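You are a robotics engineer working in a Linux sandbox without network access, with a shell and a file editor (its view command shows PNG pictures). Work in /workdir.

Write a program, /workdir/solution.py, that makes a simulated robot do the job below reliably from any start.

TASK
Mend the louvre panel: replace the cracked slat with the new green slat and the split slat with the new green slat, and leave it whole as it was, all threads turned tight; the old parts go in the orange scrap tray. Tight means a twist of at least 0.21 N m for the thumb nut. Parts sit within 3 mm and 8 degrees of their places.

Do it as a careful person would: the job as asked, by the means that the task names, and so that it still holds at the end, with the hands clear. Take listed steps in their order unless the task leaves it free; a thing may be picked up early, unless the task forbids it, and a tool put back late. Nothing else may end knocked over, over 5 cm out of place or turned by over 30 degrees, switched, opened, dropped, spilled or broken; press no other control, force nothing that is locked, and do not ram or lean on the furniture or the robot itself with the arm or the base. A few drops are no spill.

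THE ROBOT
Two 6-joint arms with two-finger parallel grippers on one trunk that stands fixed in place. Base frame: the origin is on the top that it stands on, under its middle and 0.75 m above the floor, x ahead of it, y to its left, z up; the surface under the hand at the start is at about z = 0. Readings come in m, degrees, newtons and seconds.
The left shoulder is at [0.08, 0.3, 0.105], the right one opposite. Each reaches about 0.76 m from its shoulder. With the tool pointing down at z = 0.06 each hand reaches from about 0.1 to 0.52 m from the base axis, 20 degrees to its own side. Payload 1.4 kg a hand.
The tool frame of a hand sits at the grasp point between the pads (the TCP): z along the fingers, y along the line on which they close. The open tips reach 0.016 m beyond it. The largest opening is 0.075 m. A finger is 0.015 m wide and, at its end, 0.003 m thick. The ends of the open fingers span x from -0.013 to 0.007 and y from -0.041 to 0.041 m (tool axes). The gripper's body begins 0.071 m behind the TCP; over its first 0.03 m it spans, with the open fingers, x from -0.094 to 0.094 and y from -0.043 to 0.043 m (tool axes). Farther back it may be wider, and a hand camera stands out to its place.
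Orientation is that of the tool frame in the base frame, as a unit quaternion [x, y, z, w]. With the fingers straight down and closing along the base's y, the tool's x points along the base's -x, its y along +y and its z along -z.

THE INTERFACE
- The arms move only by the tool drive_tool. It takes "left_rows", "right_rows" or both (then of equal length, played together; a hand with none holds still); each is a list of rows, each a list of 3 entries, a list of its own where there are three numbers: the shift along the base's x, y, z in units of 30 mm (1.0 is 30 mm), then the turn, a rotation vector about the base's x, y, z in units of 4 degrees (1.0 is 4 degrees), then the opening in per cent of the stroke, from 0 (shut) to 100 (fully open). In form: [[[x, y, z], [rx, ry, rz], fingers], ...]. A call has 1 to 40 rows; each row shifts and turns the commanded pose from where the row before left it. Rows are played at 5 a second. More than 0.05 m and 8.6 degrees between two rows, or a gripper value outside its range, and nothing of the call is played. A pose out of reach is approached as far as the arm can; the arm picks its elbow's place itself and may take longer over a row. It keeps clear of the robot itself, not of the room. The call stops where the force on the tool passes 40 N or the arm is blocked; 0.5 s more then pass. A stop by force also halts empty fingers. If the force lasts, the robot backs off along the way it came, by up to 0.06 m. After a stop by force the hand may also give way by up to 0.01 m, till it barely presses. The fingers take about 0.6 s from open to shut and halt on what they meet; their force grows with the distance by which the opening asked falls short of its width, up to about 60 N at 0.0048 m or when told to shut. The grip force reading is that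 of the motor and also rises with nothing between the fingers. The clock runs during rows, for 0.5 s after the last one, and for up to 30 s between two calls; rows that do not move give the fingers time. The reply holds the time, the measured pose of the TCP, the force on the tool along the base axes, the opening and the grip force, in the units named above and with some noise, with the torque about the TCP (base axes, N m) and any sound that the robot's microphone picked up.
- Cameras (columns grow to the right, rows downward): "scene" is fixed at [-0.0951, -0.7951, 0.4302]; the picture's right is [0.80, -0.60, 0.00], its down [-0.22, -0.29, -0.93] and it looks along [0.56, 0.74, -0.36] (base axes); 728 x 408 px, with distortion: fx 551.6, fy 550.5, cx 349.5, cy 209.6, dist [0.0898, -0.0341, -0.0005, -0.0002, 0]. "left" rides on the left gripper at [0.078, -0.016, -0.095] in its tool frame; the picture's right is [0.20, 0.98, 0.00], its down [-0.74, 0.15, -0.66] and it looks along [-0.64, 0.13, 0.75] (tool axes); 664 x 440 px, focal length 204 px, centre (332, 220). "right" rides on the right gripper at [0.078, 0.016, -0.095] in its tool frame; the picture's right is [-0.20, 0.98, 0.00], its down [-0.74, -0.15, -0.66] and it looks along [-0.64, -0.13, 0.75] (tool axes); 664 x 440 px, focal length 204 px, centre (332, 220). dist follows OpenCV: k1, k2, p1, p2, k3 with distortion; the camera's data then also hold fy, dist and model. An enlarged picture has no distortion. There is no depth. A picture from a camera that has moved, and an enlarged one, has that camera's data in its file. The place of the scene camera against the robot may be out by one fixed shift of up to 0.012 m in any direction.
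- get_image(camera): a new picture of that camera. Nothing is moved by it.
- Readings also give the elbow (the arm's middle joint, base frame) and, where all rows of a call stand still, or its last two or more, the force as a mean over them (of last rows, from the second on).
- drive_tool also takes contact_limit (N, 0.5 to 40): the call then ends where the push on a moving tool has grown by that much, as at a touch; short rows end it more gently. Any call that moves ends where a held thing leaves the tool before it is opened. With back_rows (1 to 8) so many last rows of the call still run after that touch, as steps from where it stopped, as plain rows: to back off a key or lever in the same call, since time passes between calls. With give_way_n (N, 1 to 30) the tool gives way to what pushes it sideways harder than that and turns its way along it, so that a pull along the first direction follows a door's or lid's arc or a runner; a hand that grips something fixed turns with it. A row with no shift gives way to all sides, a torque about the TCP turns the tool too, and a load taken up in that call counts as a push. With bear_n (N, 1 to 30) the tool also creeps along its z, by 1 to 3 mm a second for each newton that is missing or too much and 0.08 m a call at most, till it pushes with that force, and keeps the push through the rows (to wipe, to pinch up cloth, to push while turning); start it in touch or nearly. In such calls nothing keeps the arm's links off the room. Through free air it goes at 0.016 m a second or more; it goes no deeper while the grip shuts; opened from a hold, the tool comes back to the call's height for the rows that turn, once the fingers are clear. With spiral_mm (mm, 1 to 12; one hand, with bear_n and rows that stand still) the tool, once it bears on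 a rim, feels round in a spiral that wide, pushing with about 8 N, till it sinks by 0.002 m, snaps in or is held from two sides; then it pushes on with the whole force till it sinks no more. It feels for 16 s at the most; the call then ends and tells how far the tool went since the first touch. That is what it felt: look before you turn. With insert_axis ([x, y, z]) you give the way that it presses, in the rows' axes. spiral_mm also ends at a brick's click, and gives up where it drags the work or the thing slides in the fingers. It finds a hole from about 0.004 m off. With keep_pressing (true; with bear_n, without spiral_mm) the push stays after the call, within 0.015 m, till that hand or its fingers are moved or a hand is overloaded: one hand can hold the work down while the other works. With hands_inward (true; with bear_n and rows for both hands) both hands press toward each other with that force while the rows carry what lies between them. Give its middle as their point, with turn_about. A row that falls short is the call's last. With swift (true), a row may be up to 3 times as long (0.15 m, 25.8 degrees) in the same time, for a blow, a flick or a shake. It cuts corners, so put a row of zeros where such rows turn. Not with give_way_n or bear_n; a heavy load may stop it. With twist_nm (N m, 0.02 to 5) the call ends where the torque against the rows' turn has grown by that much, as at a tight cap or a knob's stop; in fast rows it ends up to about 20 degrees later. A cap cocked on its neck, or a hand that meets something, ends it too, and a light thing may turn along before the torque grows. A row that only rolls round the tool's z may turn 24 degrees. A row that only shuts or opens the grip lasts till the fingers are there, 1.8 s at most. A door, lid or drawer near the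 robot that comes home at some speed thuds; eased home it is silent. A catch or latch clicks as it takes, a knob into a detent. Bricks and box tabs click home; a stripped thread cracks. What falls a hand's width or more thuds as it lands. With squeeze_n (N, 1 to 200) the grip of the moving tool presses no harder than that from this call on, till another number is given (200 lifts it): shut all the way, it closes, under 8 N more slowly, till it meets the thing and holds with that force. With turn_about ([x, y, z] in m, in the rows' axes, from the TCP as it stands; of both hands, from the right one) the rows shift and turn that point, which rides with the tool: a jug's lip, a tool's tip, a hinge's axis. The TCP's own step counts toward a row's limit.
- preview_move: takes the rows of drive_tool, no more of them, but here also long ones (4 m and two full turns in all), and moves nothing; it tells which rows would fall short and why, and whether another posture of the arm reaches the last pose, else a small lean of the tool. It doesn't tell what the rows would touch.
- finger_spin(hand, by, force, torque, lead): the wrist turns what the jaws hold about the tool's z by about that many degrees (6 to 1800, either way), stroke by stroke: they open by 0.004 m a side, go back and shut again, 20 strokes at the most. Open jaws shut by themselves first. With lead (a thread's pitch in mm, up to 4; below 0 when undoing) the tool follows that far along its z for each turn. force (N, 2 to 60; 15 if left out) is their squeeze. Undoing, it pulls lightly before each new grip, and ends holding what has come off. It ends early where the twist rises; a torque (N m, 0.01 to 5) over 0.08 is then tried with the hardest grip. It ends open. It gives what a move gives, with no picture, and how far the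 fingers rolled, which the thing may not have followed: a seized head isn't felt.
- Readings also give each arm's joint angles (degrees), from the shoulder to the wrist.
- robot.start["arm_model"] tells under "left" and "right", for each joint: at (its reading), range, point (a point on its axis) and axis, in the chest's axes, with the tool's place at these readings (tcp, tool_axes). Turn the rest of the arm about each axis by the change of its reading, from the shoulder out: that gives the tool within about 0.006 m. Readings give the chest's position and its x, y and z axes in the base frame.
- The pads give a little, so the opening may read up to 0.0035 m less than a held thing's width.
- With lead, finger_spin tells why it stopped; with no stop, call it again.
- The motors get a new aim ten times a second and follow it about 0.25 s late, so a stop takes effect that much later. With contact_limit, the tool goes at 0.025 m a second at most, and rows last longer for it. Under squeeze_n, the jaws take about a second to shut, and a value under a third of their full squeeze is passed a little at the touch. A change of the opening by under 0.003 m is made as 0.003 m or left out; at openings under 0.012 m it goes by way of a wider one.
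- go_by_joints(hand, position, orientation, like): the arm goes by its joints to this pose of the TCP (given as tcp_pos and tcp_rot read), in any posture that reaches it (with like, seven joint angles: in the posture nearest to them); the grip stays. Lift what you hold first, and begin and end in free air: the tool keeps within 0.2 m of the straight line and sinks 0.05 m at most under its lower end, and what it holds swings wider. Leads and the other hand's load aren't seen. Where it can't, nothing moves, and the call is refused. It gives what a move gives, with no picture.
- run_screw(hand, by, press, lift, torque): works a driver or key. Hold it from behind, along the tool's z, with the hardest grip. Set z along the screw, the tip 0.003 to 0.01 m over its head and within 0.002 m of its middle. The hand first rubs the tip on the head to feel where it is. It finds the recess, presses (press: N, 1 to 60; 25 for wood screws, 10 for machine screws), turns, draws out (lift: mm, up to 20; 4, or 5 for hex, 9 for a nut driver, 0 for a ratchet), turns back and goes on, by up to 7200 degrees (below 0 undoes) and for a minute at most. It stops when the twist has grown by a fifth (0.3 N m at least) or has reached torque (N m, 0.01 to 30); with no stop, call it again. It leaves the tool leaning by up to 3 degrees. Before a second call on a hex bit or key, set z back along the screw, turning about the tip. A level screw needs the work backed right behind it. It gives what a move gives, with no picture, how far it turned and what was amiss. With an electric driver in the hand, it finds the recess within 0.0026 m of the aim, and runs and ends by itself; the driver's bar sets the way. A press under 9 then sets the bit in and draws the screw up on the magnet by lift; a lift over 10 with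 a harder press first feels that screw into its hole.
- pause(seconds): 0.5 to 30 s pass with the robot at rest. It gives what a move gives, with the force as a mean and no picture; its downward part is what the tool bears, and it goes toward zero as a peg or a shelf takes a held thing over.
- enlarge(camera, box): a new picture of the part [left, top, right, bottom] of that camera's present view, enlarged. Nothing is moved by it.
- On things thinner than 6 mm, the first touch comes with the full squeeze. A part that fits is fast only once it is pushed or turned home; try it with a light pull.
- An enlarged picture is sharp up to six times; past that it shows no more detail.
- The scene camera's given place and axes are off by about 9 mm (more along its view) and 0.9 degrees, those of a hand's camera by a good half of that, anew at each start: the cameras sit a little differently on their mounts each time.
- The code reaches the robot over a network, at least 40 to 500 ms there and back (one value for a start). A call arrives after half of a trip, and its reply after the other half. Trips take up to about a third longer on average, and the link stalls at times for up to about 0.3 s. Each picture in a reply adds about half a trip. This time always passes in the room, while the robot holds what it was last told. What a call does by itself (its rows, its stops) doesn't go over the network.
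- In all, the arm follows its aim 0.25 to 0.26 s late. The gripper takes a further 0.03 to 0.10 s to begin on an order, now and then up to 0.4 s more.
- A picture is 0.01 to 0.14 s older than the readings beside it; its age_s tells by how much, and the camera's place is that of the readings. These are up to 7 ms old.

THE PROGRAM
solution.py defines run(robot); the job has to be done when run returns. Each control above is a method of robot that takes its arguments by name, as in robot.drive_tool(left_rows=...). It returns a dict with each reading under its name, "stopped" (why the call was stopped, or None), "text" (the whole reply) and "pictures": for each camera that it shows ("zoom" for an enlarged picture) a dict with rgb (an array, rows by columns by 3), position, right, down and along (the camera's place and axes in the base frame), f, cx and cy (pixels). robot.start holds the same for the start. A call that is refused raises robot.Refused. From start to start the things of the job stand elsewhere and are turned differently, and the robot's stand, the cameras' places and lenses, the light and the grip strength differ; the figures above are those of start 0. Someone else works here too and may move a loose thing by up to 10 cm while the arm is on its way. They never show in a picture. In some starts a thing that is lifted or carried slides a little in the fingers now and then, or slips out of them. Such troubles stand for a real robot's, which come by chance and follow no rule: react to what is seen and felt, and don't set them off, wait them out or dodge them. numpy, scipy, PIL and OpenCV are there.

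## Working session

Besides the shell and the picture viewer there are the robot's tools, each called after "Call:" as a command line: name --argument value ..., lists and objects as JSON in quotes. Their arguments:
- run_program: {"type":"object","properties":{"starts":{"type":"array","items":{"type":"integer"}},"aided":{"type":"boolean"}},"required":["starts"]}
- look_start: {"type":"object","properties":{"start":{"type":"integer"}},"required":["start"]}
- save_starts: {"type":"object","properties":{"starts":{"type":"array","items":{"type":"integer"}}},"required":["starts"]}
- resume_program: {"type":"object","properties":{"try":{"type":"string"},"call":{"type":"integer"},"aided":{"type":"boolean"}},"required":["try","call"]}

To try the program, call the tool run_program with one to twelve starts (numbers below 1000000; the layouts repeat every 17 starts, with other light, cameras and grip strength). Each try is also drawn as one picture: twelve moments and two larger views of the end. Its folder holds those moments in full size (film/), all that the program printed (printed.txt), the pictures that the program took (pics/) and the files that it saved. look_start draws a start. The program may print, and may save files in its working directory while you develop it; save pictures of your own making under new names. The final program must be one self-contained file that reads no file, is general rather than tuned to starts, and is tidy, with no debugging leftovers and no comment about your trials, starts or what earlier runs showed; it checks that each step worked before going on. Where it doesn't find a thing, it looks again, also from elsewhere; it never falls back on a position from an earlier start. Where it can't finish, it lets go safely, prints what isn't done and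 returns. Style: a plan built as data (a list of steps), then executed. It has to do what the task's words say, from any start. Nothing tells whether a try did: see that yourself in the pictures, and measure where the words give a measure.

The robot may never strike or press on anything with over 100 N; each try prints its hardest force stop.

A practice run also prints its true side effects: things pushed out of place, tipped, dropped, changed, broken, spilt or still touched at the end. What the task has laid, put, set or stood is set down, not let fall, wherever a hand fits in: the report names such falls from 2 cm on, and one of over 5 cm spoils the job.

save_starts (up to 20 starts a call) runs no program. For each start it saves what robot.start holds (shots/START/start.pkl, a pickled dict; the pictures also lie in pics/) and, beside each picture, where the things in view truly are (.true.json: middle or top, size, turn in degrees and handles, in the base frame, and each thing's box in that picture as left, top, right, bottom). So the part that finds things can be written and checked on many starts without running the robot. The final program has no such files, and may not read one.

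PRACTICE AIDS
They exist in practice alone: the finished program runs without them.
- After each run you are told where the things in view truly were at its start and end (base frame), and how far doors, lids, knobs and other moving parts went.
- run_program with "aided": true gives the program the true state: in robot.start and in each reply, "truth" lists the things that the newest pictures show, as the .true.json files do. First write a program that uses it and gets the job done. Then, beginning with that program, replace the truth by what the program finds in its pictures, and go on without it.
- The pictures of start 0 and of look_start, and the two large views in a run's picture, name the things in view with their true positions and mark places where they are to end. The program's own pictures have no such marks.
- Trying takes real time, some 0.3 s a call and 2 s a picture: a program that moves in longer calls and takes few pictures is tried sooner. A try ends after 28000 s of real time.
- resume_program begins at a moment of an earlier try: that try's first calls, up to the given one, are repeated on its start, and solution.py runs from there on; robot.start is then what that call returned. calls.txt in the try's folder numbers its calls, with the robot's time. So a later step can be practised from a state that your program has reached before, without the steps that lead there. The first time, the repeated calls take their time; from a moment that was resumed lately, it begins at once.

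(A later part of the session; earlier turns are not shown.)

```bash
cd /workdir && sed -n 1,400p src/f_job.py
```

```text
# ---------------------------------------------------------------- grips

# A way to hold a part: the tool's pose in the part's axes, the opening before the grip, and the width held.
Grip = namedtuple("Grip", "tool gap width")
MOST_LEAN = 38


def nut_grip(pitch=0, aside=0.0, height=0.0082):
    return Grip(BODIES["nut"].axes @ turn(x=pitch) @ flat(0, aside, 90, height) @ DOWN, 0.038, 0.0268)


def strip_grip(x=-0.012, on_edge=False):
    tool = turn(x=90) @ shift(x, 0, 0.018) if on_edge else shift(x, 0, 0.0138)
    return Grip(BODIES["strip"].axes @ tool @ DOWN, *((0.022, 0.009) if on_edge else (0.038, 0.028)))


def edge_grip(x=-0.015, height=0.0197):
    """A slat by its faces, over its upper edge."""
    return Grip(turn(x=SLAT_LEAN) @ shift(x, 0, height) @ DOWN, 0.016, 0.005)


def side_grip(x=0.0, height=0.0095, opening=0.06):
    """A slat across its width."""
    return Grip(BODIES["slat"].axes @ shift(x, 0, height) @ DOWN, opening, 0.042)


# The grips with which parts go into the frame, and those for parts that lie anyhow; the better ones first.
GRIPS = {"nut": nut_grip(), "strip": strip_grip(), "slat": edge_grip()}
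SIDE_GRIPS = [side_grip(x, height, opening) for height in (0.0095, 0.013) for opening in (0.06, 0.052) for x in (0, -0.03, 0.03)]
PASSING_GRIPS = [side_grip(0.048, height, opening) for height in (0.0095, 0.013) for opening in (0.06, 0.052)]
ANY_GRIPS = {
    "nut": [nut_grip(s * pitch, aside, height) for pitch in (0, 20, 52, 62, 75, 90, 142, 150, 160, 180) for s in both(1)
            for height, aside in ((0.0105, 0), (0.0115, 0.004), (0.0115, -0.004), (0.0138, 0.004), (0.0138, -0.007))],
    "strip": [strip_grip(x, on_edge) for x in (-0.012, 0.02, -0.04, 0.05, -0.07, 0.085, -0.1, 0.12)
              for on_edge in (False, True)],
    "slat": SIDE_GRIPS + [edge_grip(x, height) for height in (0.0197, 0.028) for x in (-0.015, 0.02, -0.045)],
}
PAD_PLANE = np.array([1, 0, 1, 0, 1, 0])

# How a part goes into its seat: its poses on the way down; the height at which it rests and the slack on that; below
# what height over it the hand feels round a catch, with what radii (mm) and yaws (degrees); and how far aside it is
# aimed in further attempts (mm). A slat goes between the rails one end after the other.
Way = namedtuple("Way", "path rests_at slack feel_below feel aside")
SLAT_PATH = [shift(x * MM, 0, z * MM) @ turn(y=-tip) for x, z, tip in ((1.5, 32, 4), (1.5, 26.5, 4), (-1.5, 20, 4), (-1.5, 17, 0))]
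WAYS = {
    "nut": Way([shift(z=0.014)], 6 * MM, 2.5 * MM, 0.02, [(2.5, 0), (4, 0)], (0.7, 0.9)),
    "strip": Way([shift(z=0.024)], 0, 2.5 * MM, 0.03, [(1.5, 2), (2, 3), (2.5, 4), (3, 4)], (0.7, 0.5)),
    "slat": Way(SLAT_PATH, 0, 6 * MM, 0.018, [(1.5, 0.5), (2.5, 1), (3.5, 1.5), (3.5, 2)], (1, 0.5)),
}
ASIDES = [(0, 0), (-1, 0), (0, 1), (0, -1), (1, 0), (-1, -1), (-1, 1), (1, -1), (1, 1)]


# ---------------------------------------------------------------- the job

LEFT_REACH, MIDDLE, PUSH = -0.04, (0.28, -0.1), 0.04
OVERVIEW = flat(-0.05, 0.03, 0, 0.14) @ DOWN
TURNING_HEIGHT, NUT_CLEARANCE = 0.0225, 0.008
PITCH, THREAD, HALF_TURNS = MM, 6 * MM, 13
HOLD_DOWN, TIGHT = 7.0, 0.37


class Job:
    """The steps of the plan. Each can be begun again after take_stock, and goes on from what it finds."""

    def __init__(self, robot):
        self.right, self.left = Arm(robot, "right"), Arm(robot, "left")
        self.right.partner, self.left.partner = self.left, self.right
        self.room = Room(self.right, self.left)
        self.damaged, self.missed = [], []
        self.spots = {}
        self.half_turns_on = dict.fromkeys((NEAR, FAR), HALF_TURNS)

    @property
    def frame(self):
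        return self.room.pose[FRAME]

    def hover(self, place, within=3 * MM):
        """Take the right hand to a pose that is given in the frame's axes, and see the frame from there."""
        arm, room = self.right, self.room
        for _ in range(4):
            before = self.frame
            arm.travel(level(before) @ place, within)
            if room.sight(FRAME, [arm.look()]):
                return
            self.spots.clear()
            try:
                room.find(arm, FRAME, before[:2, 3], LOOKS["frame"])
            finally:
                room.pose.setdefault(FRAME, before)
        raise Failed("the frame does not stay in sight")

    # getting ready

    def first_sight(self, arm, stance, around):
        """Find the frame with an arm whose wrist may be off by some degrees; return the view, if it is there."""
        arm.errors, arm.base = np.zeros(12), np.eye(4)
        arm.travel(stance, within=0.02)
        view, found = arm.look(), []
        for wrist in ((0, 0), (4, 0), (-4, 0), (0, 4), (0, -4), (4, 4), (4, -4), (-4, 4), (-4, -4)):
            arm.errors[3:5] = np.radians(wrist)
            found += [(share, inv(view.camera) @ pose)
                      for share, pose in self.room.candidates(view, FRAME, LOOKS["frame"], around, 0.2, count=1)]
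        arm.errors = np.zeros(12)
        share, seen = max(found, key=lambda entry: entry[0], default=(0, None))
        return (view, seen) if share > LIKELY else None

    def calibrate_mount(self, arm, places):
        for place in places:
            arm.travel(place @ shift(z=0.07) @ DOWN, within=0.02)
            if arm.calibrate_mount():
                return
        raise Failed(f"the {arm.side} fingertips are not to be seen")

    def calibrate_joints(self, arm, first, viewpoints):
        """Look at the frame from several sides; return its pose as this arm sees it, if the views agree."""
        sightings = [first]
        frame, misfit = arm.calibrate_joints(sightings)
        for x, y, z, yaw, roll in viewpoints:
            arm.travel(frame @ flat(x, y, yaw, z) @ turn(x=roll) @ DOWN, within=0.02)
            view = arm.look()
            pose, share = fit([view], self.room.solids(FRAME), frame, (10, 10, 10, 3, 3, 3), reaches=(10, 5, 3, 1.5))
            if share > LIKELY:
                sightings.append((view, inv(view.camera) @ pose))
                frame, misfit = arm.calibrate_joints(sightings)
        print("DEV", len(sightings), misfit, np.degrees(arm.errors).round(2), fmt6(gap(arm.given_mount, arm.mount)))
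        return frame if len(sightings) > len(viewpoints) / 2 + 1 and misfit < 2 else None

    def calibrate_right(self):
        arm = self.right
        viewpoints = [(-0.09, -0.02, 0.11, -20, 0), (-0.08, 0, 0.11, 90, 0), (0.07, 0, 0.10, 80, 0), (0.07, 0, 0.10, 0, 0),
                      (0, 0.10, 0.12, 0, 35), (0, -0.06, 0.12, 0, 35), (-0.04, 0.08, 0.14, 0, 0)]
        bare_places = [flat(-0.02, 0.175, 90), flat(-0.04, -0.225), flat(-0.02, -0.26, 90), flat(-0.04, 0.23)]
        for x, y in ((0.26, -0.17), (0.22, -0.24), (0.29, -0.10), (0.26, -0.33), (0.26, 0.0)):
            first = self.first_sight(arm, flat(x, y, 0, LOOKOUT) @ DOWN, (x + 0.08, y))
            if first:
                frame = arm.calibrate_joints([first])[0]
                self.calibrate_mount(arm, [frame @ place for place in bare_places])
                frame = self.calibrate_joints(arm, first, viewpoints)
                if frame is not None:
                    self.room.pose[FRAME] = arm.anchor() @ frame
                    return
        raise Failed("the right arm does not get a clear sight of the frame")

    def calibrate_left(self):
        """The left arm is also made to agree with the right one on where the frame is."""
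        arm, frame = self.left, level(self.frame)
        self.calibrate_mount(arm, [flat(x, y) for x, y in ((0.27, 0.36), (0.16, 0.06), (0.38, 0.02), (0.2, 0.45))])
        viewpoints = [(-0.1, 0.15, 0.11, -30, 0), (-0.04, 0.05, 0.13, 0, -30), (-0.12, 0.2, 0.12, -55, 0),
                      (-0.02, 0.2, 0.12, 0, -35), (-0.1, 0.15, 0.12, 30, 0)]
        for x, y in ((-0.1, 0.14), (-0.06, 0.1), (-0.12, 0.18)):
            first = self.first_sight(arm, frame @ flat(x, y, -10, 0.17) @ DOWN, frame[:2, 3])
            seen = self.calibrate_joints(arm, first, viewpoints) if first else None
            if seen is not None:
                if distance(seen, frame) > 0.03:
                    self.hover(OVERVIEW, within=0.01)
                arm.base = level(self.frame) @ inv(seen)
                return
        raise Failed("the left arm does not get a clear sight of the frame")

    def find_damage(self):
        """A damaged slat's upper face is cracked and pale: much of it is far less green than the louvres are on the whole."""
        x, z = np.mgrid[-0.06:0.06:0.002, -0.012:0.0141:0.001]
        face = apply(turn(x=SLAT_LEAN), np.dstack([x, np.full_like(x, 0.0032), z]))
        for y in (0.09, 0.03, 0.14):
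            self.hover(flat(-0.05, y, 0, 0.14) @ DOWN, within=0.01)
            greens = []
            for i in range(len(SLAT_Y)):
                colours, seen = self.right.plain_view.colours(apply(self.frame @ SEATS["slat", i], face), self.room.scenery())
                greens.append(greenness(colours[seen]))
            sound = np.median(np.concatenate(greens))
            cracked = [np.mean(green < sound / 3) if len(green) > 50 else 0.0 for green in greens]
            order = np.argsort(cracked)[::-1]
            print("DEV", np.round(cracked, 3))
            if cracked[order[1]] > 0.05 + 3 * cracked[order[2]]:
                self.damaged = [("slat", int(i)) for i in sorted(order[:2], reverse=True)]
                return
        raise Failed("the two damaged slats cannot be told from the others")

    def find_supplies(self):
        self.room.find_tray()
        self.room.find_rest((0.3, 0.2))

    # taking hold

    def misses(self, tool):
        """How often a grip has gone wrong with the tool at this pose."""
        return sum(distance(tool, other) < 4 * MM for other in self.missed)

    def choose_grip(self, arm, part, grips):
        """The first grip that suits a loose part as it lies, and the index of the part's same pose that it is meant for."""
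        pose = settled(part[0], self.room.pose[part])
        poses = same_poses(part[0], raised(pose, max(0, -apply(pose, corners(SOLIDS[part[0]]))[:, 2].min())))
        obstacles = self.room.scenery(part)
        for slack, in_order in ((MM, grips), (4 * MM, sorted(grips, key=lambda grip: grip.gap))):
            for grip in in_order:
                for index, pose in enumerate(poses):
                    tool = pose @ grip.tool
                    if lean(tool) < 56 and self.misses(tool) < 2 and arm.has_room(tool, grip.gap, obstacles, slack):
                        return grip, index
        return None

    def close_on(self, arm, part, pose, grip):
        """Shut the fingers on a part at a pose; the pads centre and square it."""
        off = to_twist(inv(arm.tool) @ pose @ grip.tool)
        arm.set_fingers(0)
        print("DEV gripped", fmt6(off), arm.opening)
        if abs(arm.opening - grip.width) > 3 * MM:
            self.missed.append(pose @ grip.tool)
            raise Failed(f"the fingers did not get hold of a {part[0]}")
        arm.held, arm.grip, arm.in_hand = part, grip, from_twist(off * PAD_PLANE) @ inv(grip.tool)
        self.missed.clear()
        self.room.last_found = None
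        self.room.pose.pop(part, None)
        self.room.seated.discard(part)

    def reach_in(self, arm, goal):
        """Go the last way to a grip along the fingers."""
        arm.move(goal @ shift(z=-0.025), within=2 * MM)
        if arm.creep(goal, goal[:3, 2], step=5 * MM):
            arm.ease(goal[:3, 2])

    def lift(self, arm, height):
        if arm.pull(height * UP):
            raise Failed(f"a {arm.held[0]} is stuck")

    def pick_up(self, arm, part, grips):
        """Pick a loose part up by sight; the hand stays empty if it is not there or is hemmed in.

        One view tells how far off a level nut or strip is; anything else is also seen from beside the grip.
        """
        room, kind = self.room, part[0]
        choice = self.choose_grip(arm, part, grips)
        if not choice:
            return self.look_for(part)
        grip, index = choice

        def pose():
            return same_poses(kind, settled(kind, room.pose[part]))[index]

        def view():
            plain = arm.look()
            return arm.zoom(apply(room.pose[part], corners(SOLIDS[kind])), margin=16) if kind == "nut" else plain

        arm.set_fingers(grip.gap)
        tool = pose() @ grip.tool
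        if kind == "slat" or tilt(pose()) > BODIES[kind].flat:
            beside = max((tool @ shift(0, y, -0.062) for y in both(0.04)), key=lambda T: T[2, 3] + 0.01 * arm.reaches(T))
            arm.travel(beside, within=0.008)
            views = [view()]
            arm.move(tool @ shift(z=-0.05), within=3 * MM)
        else:
            views = []
            arm.travel(tool @ shift(z=-0.05), within=3 * MM)
        if not room.sight(part, views + [view()], FAINT if part == room.last_found else LIKELY):
            return self.look_for(part)
        if distance(tool, pose() @ grip.tool) > 0.008 and not self.choose_grip(arm, part, [grip]):
            return
        arm.move(pose() @ grip.tool @ shift(z=-0.03), within=2 * MM)
        room.sight(part, views + [view()], LIKELY)
        goal = pose() @ grip.tool
        on_table = goal[2, 3] < 0.025
        by_feel = on_table and grip.width == SIDE_GRIPS[0].width
        if by_feel:
            self.reach_in(arm, raised(goal, 0.003))
            arm.creep(raised(goal, -0.006), -UP, step=1.5 * MM)
            arm.ease(-UP)
        else:
            self.reach_in(arm, goal)
        short = (inv(arm.tool) @ goal)[2, 3]
        if by_feel and 4 * MM < short < 9 * MM and not self.misses(goal):
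            arm.rock(short - MM)
        elif short > 4 * MM:
            self.missed.append(goal)
            arm.pull(-0.04 * arm.tool[:3, 2])
            return self.push_clear(part) if on_table else None
        self.close_on(arm, part, pose(), grip)
        if arm.partner.held:
            self.let_go(arm.partner, 0.05)
            arm.partner.go_home()
        self.lift(arm, 0.02 if kind == "nut" else 0.04)

    def look_for(self, part):
        room = self.room
        if self.left.held:
            raise Failed("a slat is not to be seen in the left hand")
        on_rest = part in NEW_SLATS and distance(room.pose[part], room.pose[REST] @ SLOTS[NEW_SLATS.index(part)]) < 0.02
        if on_rest and not room.sight(REST, [room.survey(self.left, *room.pose[REST][:2, 3])]):
            return room.find_rest(room.pose[REST][:2, 3])
        room.astray[part] = room.pose.pop(part)
        room.locate(part)

    def take_out(self, part):
        """Take a strip or a slat out of the frame."""
        arm, grip = self.right, GRIPS[part[0]]
        place = SEATS[part] @ grip.tool
        arm.set_fingers(grip.gap)
        self.hover(place @ shift(z=-0.05))
        arm.move(self.frame @ place @ shift(z=-0.028), within=2 * MM)
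        self.room.sight(FRAME, [arm.look()])
        self.reach_in(arm, self.frame @ place)
        self.close_on(arm, part, self.frame @ SEATS[part], grip)
        self.lift(arm, 0.04)

    def fetch(self, part):
        """Get a part into the right hand with the grip that it goes into the frame with."""
        arm, kind = self.right, part[0]
        for _ in range(9):
            if part in self.room.seated:
                self.unscrew(part) if kind == "nut" else self.take_out(part)
            elif self.choose_grip(arm, part, [GRIPS[kind]]):
                self.pick_up(arm, part, [GRIPS[kind]])
            elif kind == "slat":
                self.hold_out(part)
            else:
                self.shift_fallen(part)
            if arm.held:
                return
        raise Failed(f"a {kind} cannot be got hold of")

    def hold_out(self, slat):
        """A slat that lies flat is held out by the left hand, leaning as it does in the frame."""
        arm, meeting = self.left, self.spot_for(slat) @ shift(z=0.075)
        if not arm.held:
            self.fetch_left(slat, PASSING_GRIPS)
        arm.travel(meeting @ inv(arm.in_hand))
        self.room.pose[slat] = arm.tool @ arm.in_hand

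    def fetch_left(self, slat, grips):
        """Get a slat into the left hand; the right one lays it down for that where needed."""
        for _ in range(6):
            if slat in self.room.seated:
                self.take_out(slat)
                self.put_away(self.right)
            elif self.room.pose[slat][1, 3] > LEFT_REACH and self.choose_grip(self.left, slat, grips):
                self.pick_up(self.left, slat, grips)
            else:
                self.shift_fallen(slat)
            if self.left.held:
                return
        raise Failed("the left hand cannot get hold of a slat")

    def shift_fallen(self, part):
        """Pick a part up as it lies, and lay it down better."""
        kind, grips = part[0], ANY_GRIPS[part[0]]
        if self.choose_grip(self.right, part, grips):
            turning = kind == "nut" and tilt(self.room.pose[part]) > 60
            arm, spot = self.right, self.turning_spot(part) if turning else self.spot_for(part)
        elif kind != "strip" and self.choose_grip(self.left, part, grips):
            arm, spot = self.left, self.spot_for(NEW_SLATS[0])
        else:
            return self.push_clear(part)
        self.pick_up(arm, part, grips)
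        if arm.held:
            self.lay_down(arm, spot @ LOOKS[kind].pose)
            self.look_for(part)

    def pushes(self, part):
        """Poses of the shut fingers behind a part, each with the way to push it; those that free it best come first."""
        pose, obstacles = self.room.pose[part], self.room.scenery(part) + self.right.stands + self.left.stands
        points = apply(pose, edge_points(SOLIDS[part[0]], 0.004)[0])

        def cramped(axes):
            nearness = sum(max(depth_in(points + way * axes[:3, 1], obstacles), -0.02) for way in (0.01, PUSH))
            return nearness + 0.1 * np.linalg.norm(apply(axes, (0, PUSH, 0))[:2] - MIDDLE)

        ground = level(pose, max(points[:, 2].min(), 0))
        for axes in sorted((ground @ turn(z=yaw) for yaw in range(0, 360, 45)), key=cramped)[:5]:
            across, along, _ = apply(inv(axes), points).T
            for x in sorted(np.linspace(across.min(), across.max(), 41), key=abs):
                behind = along[np.abs(across - x) < 0.011].min() - 0.006
                yield axes @ shift(x, behind, 0.003) @ turn(x=-18) @ flat(0, 0, 180 * (axes[0, 0] < 0), 0.016) @ DOWN, axes[:3, 1]

    def push_clear(self, part):
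        """Where the fingers cannot get round a part, push it into the open with their tips."""
        room, obstacles = self.room, self.room.scenery(part)
        for (tool, way), arm in product(self.pushes(part), (self.right, self.left)):
            if arm.has_room(tool, 0, obstacles, 0):
                arm.set_fingers(0)
                arm.travel(tool @ shift(z=-0.05))
                self.reach_in(arm, tool)
                print("DEV push", way, fmt(tool @ DOWN), fmt6(gap(tool, arm.tool)))
                arm.pull(PUSH * way)
                arm.pull(-0.006 * way)
                arm.pull(-0.06 * arm.tool[:3, 2])
                arm.set_fingers(STROKE)
                room.pose[part] = shift(*(PUSH / 2 * way)) @ room.pose[part]
                return self.look_for(part)
        room.astray[part] = room.pose.pop(part)
        raise Failed(f"a {part[0]} lies where the fingers cannot get at it")

    def inspect_hold(self, arm, over_frame=False):
        """See in close pictures how the held part lies in the fingers; over the frame, only a small change is believed."""
        kind, plain = arm.held[0], arm.look()
        in_hand = from_twist(to_twist(arm.in_hand @ arm.grip.tool) * PAD_PLANE) @ inv(arm.grip.tool)
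        window = [(-0.105, 0, 0), (-0.02, 0, 0)] if kind == "slat" else corners(SOLIDS["nut"][:1])
        views = [arm.zoom(apply(arm.tool @ in_hand, window))] + [plain] * (kind != "nut")
        tool, solids, others = views[0].tool, moved(SOLIDS[kind], in_hand), self.room.scenery(arm.held)
        pose, share = fit(views, solids, tool, (3, 0.3, 5, 0.1, 0.3 if kind == "nut" else 1.5, 0.3), others)
```

```bash
cd /workdir && cat src/d_arm.py
```

```text
# ---------------------------------------------------------------- an arm

JOINTS = [0, 1, 3, 4, 5, 6]
STROKE = 0.075
STILL = np.zeros(6)
CLEAR = 0.095
STIFFNESS = 2500
HOMES = {"right": flat(0.25, -0.40, 0, 0.16) @ DOWN, "left": flat(0.24, 0.42, 0, 0.16) @ DOWN}
TIP_MARK = (0.0060, 0.0016, 0.0145)


class Arm:
    """One arm. Poses given to it and by it are true ones: its calibration corrects the readings."""

    def __init__(self, robot, side):
        self.robot, self.side = robot, side
        start = robot.start
        model, chest = start["arm_model"][side], np.array(start["chest position"])
        self.model_joints = np.radians(model["at"])[JOINTS]
        self.limits = np.radians(model["range"])[JOINTS]
        self.pivots = np.array(model["point"])[JOINTS] + chest
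        self.axes = np.array(model["axis"])[JOINTS]
        self.stands = [cylinder(*self.pivots[0, :2], 0.07, both(0.2)), cylinder(0, 0, 0.075, both(0.6))]
        self.model_tool = shift(*(np.array(model["tcp"]) + chest))
        self.model_tool[:3, :3] = Rotation.from_matrix(np.transpose(model["tool_axes"])).as_matrix()
        self.note(start)
        self.given_mount = self.mount = inv(self.read) @ camera_pose(start["pictures"][side])
        self.errors, self.base = np.zeros(12), np.eye(4)
        self.fingers = 100.0
        self.partner = self.held = self.in_hand = self.grip = self.lost = None

    def note(self, reply):
        side = self.side
        self.read = shift(*reply[side + "_tcp_pos"])
        self.read[:3, :3] = Rotation.from_quat(reply[side + "_tcp_rot"]).as_matrix()
        self.joints = np.radians(reply[side + "_joint angles"])[JOINTS]
        self.opening = reply[side + "_opening"]
        self.force, self.torque = np.array(reply[side + "_ft_force"]), np.array(reply[side + "_torque"])
        return reply

    # kinematics

    def forward(self, joints):
        """The tool's pose and the Jacobian at these joint angles."""
        T, pivots, axes = np.eye(4), [], []
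        turns = Rotation.from_rotvec(self.axes * (joints - self.model_joints)[:, None]).as_matrix()
        for pivot, axis, R in zip(self.pivots, self.axes, turns):
            pivots.append(apply(T, pivot))
            axes.append(T[:3, :3] @ axis)
            T = T @ np.r_[np.c_[R, pivot - R @ pivot], [[0, 0, 0, 1]]]
        T = T @ self.model_tool
        return T, np.c_[np.cross(axes, T[:3, 3] - pivots), axes].T

    def solve(self, goal):
        """Joint angles that come nearest to a pose, position first, and the pose that they give."""
        joints, scale = self.joints.copy(), np.repeat([1, 0.05], 3)
        low, high = self.limits.T + np.radians([[1], [-1]])
        T, J = self.forward(joints)
        joints[-1] = (joints[-1] + gap(T, goal)[3:] @ J[3:, -1] + np.pi) % (2 * np.pi) - np.pi
        joints = np.clip(joints, low, high)
        for _ in range(60):
            T, J = self.forward(joints)
            miss, J = gap(T, goal) * scale, J * scale[:, None]
            pull = J.T @ miss
            J = J * ~((joints <= low) & (pull < 0) | (joints >= high) & (pull > 0))
            step = np.linalg.solve(J.T @ J + 1e-5 * np.eye(6), J.T @ miss)
            if np.abs(step).max() < 2e-4:
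                break
            joints = np.clip(joints + step * min(1, 0.3 / np.abs(step).max()), low, high)
        return joints, T

    def correction(self, joints):
        """The motion from the read pose to the true one: each joint has an offset and a slope."""
        true_joints = joints + self.errors[:6] + self.errors[6:] * (joints - self.model_joints)
        return self.base @ self.forward(true_joints)[0] @ inv(self.forward(joints)[0])

    def true_pose(self, read, joints):
        return self.correction(joints) @ read

    def read_pose(self, true):
        """What the readings will be at a true pose."""
        read = true
        for _ in range(2):
            read = inv(self.correction(self.solve(read)[0])) @ true
        return read

    def aim(self, true):
        """The readings to aim at for a true pose, or for the nearest one in reach."""
        read = self.read_pose(true)
        nearest = self.solve(read)[1]
        return read if distance(read, nearest) < 0.5 * MM else nearest

    @property
    def tool(self):
        return self.true_pose(self.read, self.joints)

    def reaches(self, goal):
        read = self.read_pose(goal)
        return distance(read, self.solve(read)[1]) < 2 * MM

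    def has_room(self, goal, opening, obstacles, slack):
        """Whether the hand can get to a pose along its fingers."""
        path = [goal, goal @ shift(z=-0.01), goal @ shift(z=-0.03)]
        points = np.vstack([apply(pose, hand_points(opening)) for pose in path])
        clear = max(overlap(points, obstacles), depth_in(points, self.stands)) < slack
        return clear and self.reaches(path[0]) and self.reaches(path[-1])

    # motion

    def row(self, step=STILL, fingers=None):
        fingers = self.fingers if fingers is None else fingers
        return [list(step[:3] / 0.03), list(np.degrees(step[3:]) / 4), fingers]

    def drive(self, rows, **options):
        reply = self.note(self.robot.drive_tool(**{self.side + "_rows": rows}, **options))
        if self.held and abs(self.opening - self.grip.width) > 3 * MM:
            self.lost, self.held = self.held, None
            raise Failed(f"a {self.lost[0]} slipped out of the fingers")
        return reply

    def head_for(self, read_goal, pace, gain=1.0, **options):
        step = gap(self.read, read_goal) * gain
        n = max(np.linalg.norm(step[:3]) / pace, np.linalg.norm(step[3:]) / np.radians(8), 1)
        n = min(int(np.ceil(n)), 39)
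        return self.drive([self.row(step / n)] * n + [self.row()], **options)

    def move(self, goal, within=5 * MM, pace=0.025):
        """Go straight to a pose through free air and settle there."""
        read_goal = self.aim(goal)
        for attempt in range(3 if within > MM else 5):
            reply = self.head_for(read_goal, pace, 1.0 if attempt < 2 else 0.6)
            push = np.linalg.norm(self.force)
            if push > 15:
                self.drive([self.row(np.r_[self.force / STIFFNESS + self.force / push * 5 * MM, 0, 0, 0])])
            if push > 15 or reply["stopped"]:
                raise Failed(f"the {self.side} arm met something on its way")
            if distance(self.read, read_goal) < within:
                break

    def travel(self, goal, within=5 * MM):
        """Go up, across and down to a pose, with the other arm out of the way unless that holds something."""
        if goal is not HOMES[self.side] and not self.partner.held:
            self.partner.go_home()
        height = max(CLEAR, min(self.tool[2, 3], goal[2, 3]))
        if distance(at_height(self.tool, 0), at_height(goal, 0)) > 0.012:
            if self.tool[2, 3] < height - 0.01:
                self.move(at_height(self.tool, height), within=0.02)
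            if goal[2, 3] < height - 0.01:
                self.move(at_height(goal, height), within=0.02)
        self.move(goal, within)

    def go_home(self):
        if distance(self.tool, HOMES[self.side]) > 0.04:
            self.travel(HOMES[self.side], within=0.02)

    def pull(self, way, limit=9.0):
        """Shift the tool by a vector; tell whether something holds it back."""
        return bool(self.head_for(self.aim(shift(*way) @ self.tool), 4 * MM, contact_limit=limit)["stopped"])

    def creep(self, goal, way, step=2.5 * MM, steer=True):
        """Go in short steps along a direction up to a pose; stop and tell where something resists."""
        for _ in range(40):
            left = (goal - self.tool)[:3, 3] @ way
            if left < 0.5 * MM:
                break
            if steer:
                ahead = shift(*(-way * max(left - step, 0))) @ goal
            else:
                ahead = shift(*(way * min(left, step))) @ self.tool
            self.head_for(self.aim(ahead), 4 * MM)
            if -self.force @ way > 3 or np.linalg.norm(self.torque) > 0.13:
                return True
        return False

    def ease(self, way):
        """Take back most of the push after a touch."""
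        self.drive([self.row(np.r_[way * min(self.force @ way + 1, 0) / STIFFNESS, 0, 0, 0])])

    def rock(self, depth):
        """Lean the hand over the fingertip that bears on something, so that the other one comes down."""
        side = np.sign(self.tool[:3, 1] @ np.cross(UP, self.torque))
        tip = shift(0, side * self.opening / 2, 0.016)
        self.head_for(self.aim(self.tool @ tip @ turn(x=-side * np.degrees(depth / self.opening)) @ inv(tip)), MM)

    @contextmanager
    def bearing_down(self, push):
        """Shut the fingers and press down on what they hold; afterwards take the push back."""
        down, count = np.r_[-4 * MM * UP, 0, 0, 0], 0
        self.drive([self.row(fingers=0)])
        while count < 5 and (count < 2 or self.force[2] < push):
            self.drive([self.row(down, 0), self.row(fingers=0)])
            print("DEV bear", self.force, self.torque, self.read[2, 3])
            count += 1
        try:
            yield
        finally:
            self.drive([self.row(-count * down, 0), self.row(fingers=0)])

    def wiggle(self, radius, yaw):
        """Feel round in widening circles, rocking about the upright."""
        a = np.linspace(0, 4 * np.pi, 21)
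        reach = np.sin(np.pi * np.linspace(0, 1, 21) ** 1.5) ** 0.7
        path = np.c_[radius * np.cos(a), radius * np.sin(a), np.zeros((21, 3)), np.radians(yaw) * np.sin(1.5 * a)] * reach[:, None]
        self.drive([self.row(step) for step in np.diff(path, axis=0)] + [self.row()])

    def set_fingers(self, opening, **options):
        self.fingers = float(np.clip(100 * opening / STROKE, 0, 100))
        self.drive([self.row()] * 2, **options)

    def rows_through(self, poses, fingers):
        reads = [self.read_pose(pose) for pose in poses]
        return [self.row(gap(a, b), fingers) for a, b in zip(reads, reads[1:])]

    # seeing

    def look(self):
        view = View(self.robot.get_image(camera=self.side)["pictures"][self.side], self)
        self.read, self.plain_view = view.read, view
        return view

    def zoom(self, points, margin=12):
        """An enlarged picture of these points in the room."""
        plain = self.plain_view
        pixels = plain.pixels(apply(inv(self.tool @ self.mount), points))
        low, high = pixels.min(0) - margin, pixels.max(0) + margin
        half = plain.size / 2 * np.clip(((high - low) / plain.size).max(), 1 / 6, 1)
        middle = np.clip((low + high) / 2, half, plain.size - half)
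        window = [int(round(v)) for v in (*(middle - half), *(middle + half))]
        return View(self.robot.enlarge(camera=self.side, box=window)["pictures"]["zoom"], self)

    def tip_marks(self, opening):
        x, y, z = TIP_MARK
        return np.array([(x, s * (opening / 2 + y), z) for s in both(1)])

    def find_tips(self, view):
        """Pixels of the two fingertips against the bare table."""
        marks = apply(inv(self.mount), self.tip_marks(view.opening))
        image = view.image
        warmth = image[..., 0] - image[..., 2]
        tips = []
        for pixel, scale in zip(view.pixels(marks), view.f / marks[:, 2]):
            half = int(0.014 * scale)
            u, v = np.maximum(pixel.astype(int) - half, 0)
            window = warmth[v:v + 2 * half, u:u + 2 * half]
            table, finger = np.median(window[:4]), np.percentile(window, 2)
            dark = window < (table + finger) / 2
            labels = cv2.connectedComponents(np.uint8(dark))[1]
            rim = labels[-1][labels[-1] > 0]
            if table - finger < 25 or not len(rim):
                return None
            rows, columns = np.nonzero(labels == np.bincount(rim).argmax())
            top = rows < rows.min() + 1.4 * MM * scale
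            tips.append((u + columns[top].mean() + 0.5, v + rows[top].mean() + 0.5))
        return np.array(tips)

    def calibrate_mount(self):
        """Find where the camera sits on the hand from the fingertips at two openings."""
        self.look()
        sightings = []
        for opening in (0.03, STROKE):
            self.set_fingers(opening)
            view = self.zoom(apply(self.tool, self.tip_marks(STROKE)), margin=30)
            tips = self.find_tips(view)
            if tips is None:
                return False
            sightings.append((view, tips))

        def mount(x):
            return shift(*x[:3]) @ self.given_mount @ from_twist(np.r_[0, 0, 0, x[3:]])

        def misses(x):
            seen = [view.pixels(apply(inv(mount(x)), self.tip_marks(view.opening))) - tips for view, tips in sightings]
            return np.r_[np.ravel(seen), x[:3] / 0.006, x[3:] / np.radians(0.3)]

        result = least_squares(misses, np.zeros(6), x_scale=0.01)
        if np.abs(result.fun[:8]).max() > 2.0:
            return False
        self.mount = mount(result.x)
        return True

    def calibrate_joints(self, sightings):
        """Find the joint errors from [(view, pose of one still, level thing in that view's camera)]."""
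        first = sightings[0][0].camera @ sightings[0][1]
        spread = np.radians(np.repeat([2.5, 0.5], 6))

        def misses(x):
            self.errors = x[3:]
            thing = flat(x[0], x[1], np.degrees(x[2]))
            out = [gap(view.tool, thing @ inv(seen) @ inv(self.mount)) for view, seen in sightings]
            return np.r_[np.ravel(out / np.repeat([0.8 * MM, np.radians(0.2)], 3)), x[3:] / spread]

        start = np.r_[first[:2, 3], np.radians(heading(first)), self.errors]
        result = least_squares(misses, start, x_scale=0.01, loss="soft_l1", f_scale=1.5)
        misfit = np.sqrt(np.mean(misses(result.x) ** 2))
        return flat(*result.x[:2], np.degrees(result.x[2])), misfit

    def anchor(self):
        """Shift the calibration along the table, so that the hand started where it was read; return that shift."""
        self.base = shift(*(self.model_tool - self.true_pose(self.model_tool, self.model_joints))[:2, 3])
        return self.base
```

```bash
cd /workdir && sed -n 400,776p src/f_job.py; cat src/g_plan.py
```

```text
        pose, share = fit(views, solids, tool, (3, 0.3, 5, 0.1, 0.3 if kind == "nut" else 1.5, 0.3), others)
        if share < SURE and (kind == "nut" or not over_frame):
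            sought = seek(views, solids, LOOKS[kind].tell, [tool], (7, 0.3, 5, 0.1, 5, 0.3), others)
            pose, share = max((pose, share), (sought[0], sought[1] - 0.1), key=lambda found: found[1])
        print("DEV in hand", fmt(arm.in_hand @ arm.grip.tool), "->", fmt(inv(tool) @ pose @ in_hand @ arm.grip.tool), "%.2f" % share)
        if share > (SURE if over_frame and kind != "nut" else LIKELY):
            arm.in_hand = inv(tool) @ pose @ in_hand

    # letting go

    def let_go(self, arm, back):
        """Open the fingers and draw them back along their length."""
        arm.held = None
        arm.set_fingers(min(arm.grip.gap, arm.grip.width + 0.011))
        arm.pull(-back * arm.tool[:3, 2])

    def lay_down(self, arm, pose):
        """Lower the held part until it touches, as near to a pose as the hand can lean, and let it tip the rest."""
        part, axes = arm.held, BODIES[arm.held[0]].axes
        points = corners(SOLIDS[part[0]])
        rolled = [pose @ axes @ turn(x=roll) @ inv(axes) for roll in sorted(range(-180, 180, 2), key=abs)]
        held = min(rolled, key=lambda T: max(lean(T @ inv(arm.in_hand)), MOST_LEAN + 3 * (part[0] == "slat")))
        foot = points[apply(held, points)[:, 2].argmin()]
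        if held is not rolled[0]:
            held = shift(*(apply(pose, foot) - apply(held, foot))) @ held
            held = raised(held, apply(pose, points)[:, 2].min() - apply(held, foot)[2])
        goal = held @ inv(arm.in_hand)
        arm.travel(raised(goal, 0.014), within=3 * MM)
        arm.creep(raised(goal, -0.012), -UP, step=3 * MM)
        print("DEV set down", fmt6(gap(goal, arm.tool)), arm.force, arm.torque)
        arm.ease(-UP)
        self.room.pose[part] = shift(*(arm.tool - goal)[:2, 3]) @ pose
        self.let_go(arm, 0.04)

    def find_spot(self, footprint, wish, room, usable, count=30, yaws=(0,)):
        self.left.go_home()
        for dy in (0, -0.08, 0.08):
            self.room.survey(self.right, wish[0, 3] - 0.05, wish[1, 3] + dy)
            for spot in islice(self.room.free_spots(footprint, wish, room), count):
                for yaw in yaws:
                    if usable(spot @ turn(z=yaw)):
                        print("DEV spot", fmt(spot @ turn(z=yaw)))
                        return spot @ turn(z=yaw)
        raise Failed("there is no free place on the table")

    def spot_for(self, part):
        """A bare place where the right hand can lay a part; all slats share one that the left hand reaches too."""
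        kind, side = part
        key = kind if kind == "slat" else part
        if key not in self.spots:
            frame, tool = level(self.frame), GRIPS[kind].tool
            if kind == "slat":
                footprint, wish, room, tool = (0.09, 0.036), frame @ shift(-0.02, 0.2), 0.03, shift(0, 0.008, 0.0185) @ tool
                wish[1, 3] = max(wish[1, 3], 0.02)
            elif kind == "strip":
                footprint, wish, room = FOOTPRINTS[kind], flat(0.27, -0.42 + 0.035 * side), 0.02
            else:
                wish = frame @ shift(-0.155, 0.04) if side == NEAR else flat(0.46, -0.39, heading(frame))
                footprint, room = (0.02, 0.02), 0.025
            self.spots[key] = self.find_spot(footprint, wish, room, lambda spot: (kind != "slat" or spot[1, 3] > LEFT_REACH + 0.015)
                                             and self.right.reaches(spot @ tool) and self.right.reaches(raised(spot @ tool, 0.06)))
        return self.spots[key]

    def turning_spot(self, nut):
        """A bare place where the hand can lean to both sides, to turn a nut over by way of its rim."""
        def usable(spot):
            tools = [spot @ shift(z=0.014) @ turn(x=roll) @ flat(0, 0, 90, 0.012) @ DOWN for roll in both(MOST_LEAN)]
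            return all(self.right.has_room(tool, GRIPS["nut"].gap, obstacles, 0) for tool in tools)

        if ("turning", nut) not in self.spots:
            obstacles = self.room.scenery(nut)
            self.spots["turning", nut] = self.find_spot((0.02, 0.02), flat(0.18, 0.02), 0.01, usable, 300, (-90, -75, -105, 0, 20, -30))
        return self.spots["turning", nut]

    def put_away(self, arm):
        """Lay the held part on its spot on the table."""
        part = arm.held
        pose = self.spot_for(part) @ LOOKS[part[0]].pose
        if arm.grip is GRIPS[part[0]] and part[0] != "slat":
            if part[0] == "nut":
                self.carry_nut([self.nut_corner(part[1], pose), pose @ turn(z=90)])
            else:
                self.swing_strip()
            arm.travel(raised(pose @ arm.grip.tool, 0.02))
            self.inspect_hold(arm)
        self.lay_down(arm, pose)

    def put_in(self, seat, bias=shift()):
        """Get the held part into its seat and let it go there."""
        arm, part, way = self.right, self.right.held, WAYS[seat[0]]
        for aside in ASIDES:
            height = self.lower_into(seat, bias @ shift(*np.multiply(way.aside, aside) * MM))
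            if height < way.slack:
                arm.ease(-UP)
                self.let_go(arm, 0.04)
                return self.confirm_seat(part, seat)
            self.lift(arm, way.path[0][2, 3] + 0.01 - way.rests_at - height)
        raise Failed(f"a {seat[0]} does not go into its seat")

    def lower_into(self, seat, bias):
        """Lower the held part until it rests, feeling round where it catches; return how high over its seat that is."""
        arm, way = self.right, WAYS[seat[0]]

        def tool(place):
            return SEATS[seat] @ place @ bias @ inv(arm.in_hand)

        def height():
            print("DEV seat", fmt(inv(self.frame @ SEATS[seat]) @ arm.tool @ arm.in_hand), arm.force, arm.torque)
            return (inv(self.frame @ SEATS[seat]) @ arm.tool @ arm.in_hand)[2, 3] - way.rests_at

        if seat[0] == "slat":
            arm.travel(level(self.frame) @ shift(-0.03, 0.19, 0.08) @ inv(arm.in_hand), within=0.02)
            self.inspect_hold(arm)
        self.hover(tool(raised(way.path[0], 0.012)))
        self.inspect_hold(arm, over_frame=True)
        arm.move(self.frame @ tool(raised(way.path[0], 0.008)), within=2 * MM)
        self.room.sight(FRAME, [arm.look()])
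        for place in way.path:
            if arm.creep(self.frame @ tool(place), -UP):
                break
        bottom = self.frame @ tool(shift(z=way.rests_at - 0.006))
        arm.creep(bottom, -UP)
        for radius, yaw in way.feel:
            if not 2 * MM < height() < way.feel_below:
                break
            arm.wiggle(radius * MM, yaw)
            if arm.force[2] < 4:
                arm.creep(bottom, -UP, steer=False)
        return height()

    def confirm_seat(self, part, seat):
        """See that a part sits in its seat; where one view leaves a doubt, look from elsewhere."""
        arm, room, kind = self.right, self.room, part[0]
        for aside in (0, 0.02):
            if kind == "slat":
                room.pose.pop(part, None)
                room.seated.add(seat)
                self.hover(flat(0.065 - aside, SLAT_Y[seat[1]] + 0.02 + aside, 0, 0.1) @ DOWN, within=0.01)
                room.seated.remove(seat)
            else:
                arm.move(raised(arm.tool, aside))
                room.sight(FRAME, [arm.look()])
            room.pose[part] = raised(self.frame @ SEATS[seat], WAYS[kind].rests_at)
            view = arm.plain_view if kind == "strip" else arm.zoom(apply(room.pose[part], corners(SOLIDS[kind])))
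            pose, share = fit([view], SOLIDS[kind], room.pose[part], (2, 2, 1, 1, 0.5, 1), room.scenery(part))
            print("DEV confirm", part, fmt(inv(room.pose[part]) @ pose), "%.2f" % share)
            if share > (SURE if kind == "slat" else FAINT) and room.sits_in(seat, pose):
                room.pose[part] = pose
                return room.note_if_seated(part)
        self.look_for(part)
        if seat not in room.seated:
            raise Failed(f"a {kind} does not sit in its seat")

    # after trouble

    def back_off(self):
        """Note what has slipped, and draw empty hands out of wherever they are."""
        for arm in (self.right, self.left):
            self.room.pose.pop(arm.held or arm.lost, None)
            if arm.lost:
                self.room.astray[arm.lost], arm.lost = arm.tool @ arm.in_hand, None
            if not arm.held and arm.tool[2, 3] < CLEAR + 0.015:
                if arm.fingers == 0:
                    arm.set_fingers(arm.opening + 0.011)
                arm.pull(-0.04 * arm.tool[:3, 2])

    def take_stock(self):
        """Get back to empty hands and known places."""
        self.back_off()
        self.spots.clear()
        for arm in (self.right, self.left):
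            if arm.held:
                self.put_away(arm)
        if FRAME in self.room.pose:
            with suppress(Failed):
                self.hover(OVERVIEW, within=0.01)
        for part in list(self.room.astray):
            self.room.arm_for(self.room.astray[part]).set_fingers(STROKE)
            self.room.locate(part)

    def give_up(self):
        """Set down whatever is held, let go, and take the hands away."""
        for arm in (self.right, self.left):
            for action in (self.put_away, self.lower_and_open):
                with suppress(Failed, arm.robot.Refused):
                    if arm.held:
                        action(arm)
        with suppress(Failed, self.right.robot.Refused):
            self.back_off()
            self.clear_hands()

    def lower_and_open(self, arm):
        arm.creep(at_height(arm.tool, 0), -UP, step=5 * MM, steer=False)
        arm.ease(-UP)
        self.let_go(arm, 0.04)

    # nuts

    def over_stud(self, side, height, yaw):
        return self.frame @ SEATS["nut", side] @ flat(0, 0, yaw, TURNING_HEIGHT + height) @ DOWN

    def stroke_ends(self, side):
        """The hand's yaws at the clockwise and the anticlockwise end of a half turn, within the range of the wrist."""
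        most = next((yaw for yaw in range(135, 105, -3) if self.right.reaches(self.over_stud(side, 0, yaw + 6))), 105)
        return most - 180, most

    def nut_height(self, side):
        return max(THREAD - self.half_turns_on[side] * PITCH / 2, 0)

    def follow_frame(self, side):
        """The frame creeps while a nut is turned; tell whether it is still there, flat on the table."""
        screen = cylinder(side * STUD_X, 0, 0.016, (STRIP_TOP, 0.06), HAND).moved(self.frame)
        pose, share = fit([self.right.look()], self.room.solids(FRAME), level(self.frame), (5, 5, 3, 1, 1, 3),
                          [screen] + self.room.loads())
        if share > FAINT:
            self.room.pose[FRAME] = pose
        return share > FAINT / 3 and (pose @ SEATS["nut", side])[2, 3] < STRIP_TOP + 0.005

    def stroke_rows(self, side, height, yaws, home, count):
        """Go to the nut; return the rows that turn it, drawing the frame back toward home."""
        arm = self.right
        if not self.follow_frame(side):
            raise Failed("the frame has moved from under the hand")
        arm.move(self.over_stud(side, height, yaws[0]), within=1.5 * MM, pace=5 * MM)
        draw = (home - self.frame @ SEATS["nut", side])[:2, 3]
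        draw = np.r_[draw * min(1, 2 * MM / (np.linalg.norm(draw) + 1e-9)), PITCH * (yaws[1] - yaws[0]) / 360]
        path = [shift(*(u * draw)) @ self.over_stud(side, height, yaws[0] + u * (yaws[1] - yaws[0]))
                for u in np.linspace(0, 1, count + 1)]
        return arm.rows_through(path, 0)

    def turn_back(self, side, height, yaw):
        """Open the fingers and turn them round the nut."""
        arm = self.right
        path = [self.over_stud(side, height, a) for a in np.linspace(self.hand_yaw(), yaw, 9)]
        if arm.drive([arm.row(), *arm.rows_through(path, arm.fingers), arm.row()], swift=True)["stopped"]:
            raise Failed("the hand was stopped beside a nut")

    def hand_yaw(self):
        return (heading(inv(self.frame) @ self.right.tool @ inv(DOWN)) + 135) % 360 - 135

    def nut_corner(self, side, spot):
        """Nuts go along their strip and never across the louvres, where a fall would lose them."""
        y = np.clip((inv(self.frame) @ spot)[1, 3], -0.18, 0.18)
        return level(self.frame) @ flat(side * STUD_X, y, 90)

    def carry_nut(self, places):
        """Take the held nut over some places in turn, just higher than the studs."""
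        arm = self.right
        self.inspect_hold(arm)
        height = STUD_TOP + NUT_CLEARANCE + arm.in_hand[2, 3]
        for goal in [arm.tool] + [place @ DOWN for place in places]:
            arm.move(at_height(goal, height), within=0.005, pace=0.015)

    def unscrew(self, nut):
        """Turn a nut off its stud and lift it. The frame is held down through the nut while that is still tight."""
        arm, side, grip = self.right, nut[1], GRIPS["nut"]
        arm.set_fingers(grip.gap)
        self.hover(SEATS[nut] @ flat(0, 0, self.stroke_ends(side)[0], 0.048) @ DOWN)
        yaws, home, shut = self.stroke_ends(side), self.frame @ SEATS[nut], arm.row(fingers=0)
        while self.half_turns_on[side] > 0:
            rows = self.stroke_rows(side, self.nut_height(side), yaws, home, 10)
            with arm.bearing_down(HOLD_DOWN) if self.half_turns_on[side] >= HALF_TURNS else nullcontext():
                arm.drive([shut, *rows, shut], swift=True, **({"twist_nm": 0.15} if self.half_turns_on[side] <= 3 else {}))
            self.half_turns_on[side] -= 1
            self.turn_back(side, self.nut_height(side), yaws[0] if self.half_turns_on[side] else 90)
        self.follow_frame(side)
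        arm.move(self.over_stud(side, THREAD, 90), pace=5 * MM)
        loose = raised(self.frame @ SEATS[nut], THREAD)
        arm.move(loose @ grip.tool, within=MM, pace=5 * MM)
        self.close_on(arm, nut, loose, grip)
        arm.move(raised(arm.tool, 0.013), pace=4 * MM)
        if not self.follow_frame(side):
            arm.move(loose @ grip.tool, pace=3 * MM)
            self.let_go(arm, 0.03)
            self.room.seated.add(nut)
            self.half_turns_on[side] = 3
            raise Failed("a nut is not yet off its thread")

    def put_on_nut(self, side):
        arm, nut = self.right, ("nut", side)
        if nut not in self.room.seated:
            self.fetch(nut)
            self.carry_nut([self.nut_corner(side, arm.tool), self.nut_corner(side, self.frame)])
            self.put_in(nut, shift(x=-0.4 * MM))

    def twist_home(self, side, height, end):
        """Turn the gripped nut on in small steps, holding the frame down through it; tell whether it has got tight."""
        arm, twists, tight = self.right, [], False
        with arm.bearing_down(HOLD_DOWN):
            while not tight and len(twists) < 24:
                yaw = self.hand_yaw()
                if yaw < end - 5 or (len(twists) > 4 and np.mean(twists[-3:]) < 0.08):
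                    break
                step = arm.rows_through([self.over_stud(side, height, a) for a in (yaw, yaw - 2)], 0)
                arm.drive(step + [arm.row(fingers=0)] * 3)
                print("DEV tighten %.1f" % self.hand_yaw(), arm.force, arm.torque)
                twists.append(arm.torque[2])
                tight = sum(twists[-2:]) / 2 > TIGHT or sum(twists[-8:]) / 8 > 0.82 * TIGHT
        return tight

    def tighten_nut(self, side):
        arm, nut = self.right, ("nut", side)
        arm.set_fingers(GRIPS["nut"].gap)
        self.hover(SEATS[nut] @ flat(0, 0, self.stroke_ends(side)[1], 0.055) @ DOWN)
        yaws, home, shut = self.stroke_ends(side)[::-1], self.frame @ SEATS[nut], arm.row(fingers=0)
        for _ in range(HALF_TURNS + 9):
            height = self.nut_height(side)
            stopped = arm.drive([shut, *self.stroke_rows(side, height, yaws, home, 30), shut], twist_nm=0.12)["stopped"]
            self.half_turns_on[side] += 1
            print("DEV stroke", self.half_turns_on[side], "%.1f" % self.hand_yaw(), arm.torque, truth("nut"))
            if stopped and self.twist_home(side, height, yaws[1]):
                arm.set_fingers(GRIPS["nut"].gap)
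                arm.pull(0.04 * UP)
                return
            self.turn_back(side, height, yaws[0])
        raise Failed("a nut does not get tight")

    # strips and slats

    def take_off(self, part):
        """Take a nut or a strip off the frame and lay it on the table."""
        spot, room = self.spot_for(part), self.room
        if part in room.seated or distance(room.pose[part], spot, lever=0) > 0.03:
            self.fetch(part)
            self.put_away(self.right)

    def swing_strip(self):
        """A strip is turned a quarter round between the frame and its spot, where it has room to swing."""
        self.right.travel(flat(0.3, -0.27, 45, CLEAR) @ DOWN, within=0.02)

    def put_on_strip(self, side):
        strip = ("strip", side)
        if strip not in self.room.seated:
            self.fetch(strip)
            self.inspect_hold(self.right)
            self.swing_strip()
            self.put_in(strip, shift(y=-side * 0.4 * MM))

    def in_tray(self, slat):
        if slat not in self.room.pose:
            return False
        ends = apply(inv(level(self.room.pose[TRAY])) @ self.room.pose[slat], [(x, 0, 0) for x in both(0.08)])
        return (np.abs(ends) < (*FOOTPRINTS["tray"], 0.03)).all()

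    def scrap_slat(self, k):
        """The right hand takes a damaged slat out and lays it down; the left one lays it in the tray."""
        arm, room, slat = self.left, self.room, self.damaged[k]
        if slat in room.seated:
            self.spots.pop("slat", None)
            self.spot_for(slat)
        if not self.in_tray(slat) or self.choose_grip(arm, slat, ANY_GRIPS["slat"]):
            self.fetch_left(slat, ANY_GRIPS["slat"])
            room.find_tray()
            self.lay_down(arm, level(room.pose[TRAY]) @ shift(0, 0.03 - 0.06 * k, TRAY_FLOOR) @ LOOKS["slat"].pose)
            if not room.sight(slat, [arm.look()]):
                self.look_for(slat)
            if not self.in_tray(slat):
                raise Failed("an old slat is not in the tray")
        room.pose["slat", f"old {k}"] = room.pose.pop(slat)

    def put_in_slat(self, k):
        if self.damaged[k] not in self.room.seated:
            self.fetch(NEW_SLATS[k])
            self.put_in(self.damaged[k])

    def check_slats(self):
        """All slats have to sit in their notches before the strips go on."""
        for seat in [("slat", i) for i in range(len(SLAT_Y))]:
            if seat in self.room.seated:
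                self.confirm_seat(seat, seat)
            else:
                self.fetch(seat)
                self.put_in(seat)

    def clear_hands(self):
        self.right.go_home()
        self.left.go_home()


PLAN = [
    ("calibrate the right arm", Job.calibrate_right),
    ("find the damaged slats", Job.find_damage),
    ("calibrate the left arm", Job.calibrate_left),
    ("find the new slats and the tray", Job.find_supplies),
    ("take off the near nut", Job.take_off, ("nut", NEAR)),
    ("take off the far nut", Job.take_off, ("nut", FAR)),
    ("take off the near strip", Job.take_off, ("strip", NEAR)),
    ("take off the far strip", Job.take_off, ("strip", FAR)),
    ("lay the first damaged slat in the tray", Job.scrap_slat, 0),
    ("put in the first new slat", Job.put_in_slat, 0),
    ("lay the second damaged slat in the tray", Job.scrap_slat, 1),
    ("put in the second new slat", Job.put_in_slat, 1),
    ("check that all slats sit right", Job.check_slats),
    ("put on the far strip", Job.put_on_strip, FAR),
    ("put on the near strip", Job.put_on_strip, NEAR),
    ("put on the far nut", Job.put_on_nut, FAR),
    ("tighten the far nut", Job.tighten_nut, FAR),
    ("put on the near nut", Job.put_on_nut, NEAR),
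    ("tighten the near nut", Job.tighten_nut, NEAR),
    ("take the hands away", Job.clear_hands),
]
ATTEMPTS = 8


def carry_out(job, robot, name, step, *arguments):
    """Do one step of the plan, again where it goes wrong; tell whether it got done."""
    for attempt in range(ATTEMPTS):
        try:
            if attempt:
                job.take_stock()
            step(job, *arguments)
            return True
        except (Failed, robot.Refused) as trouble:
            print(f"While trying to {name}: {trouble}.")
    return False


def run(robot):
    job = Job(robot)
    for number, step in enumerate(PLAN):
        if not carry_out(job, robot, *step):
            job.give_up()
            print("Not done:", "; ".join(name for name, *_ in PLAN[number:]))
            return
    print("The panel is mended.")
```

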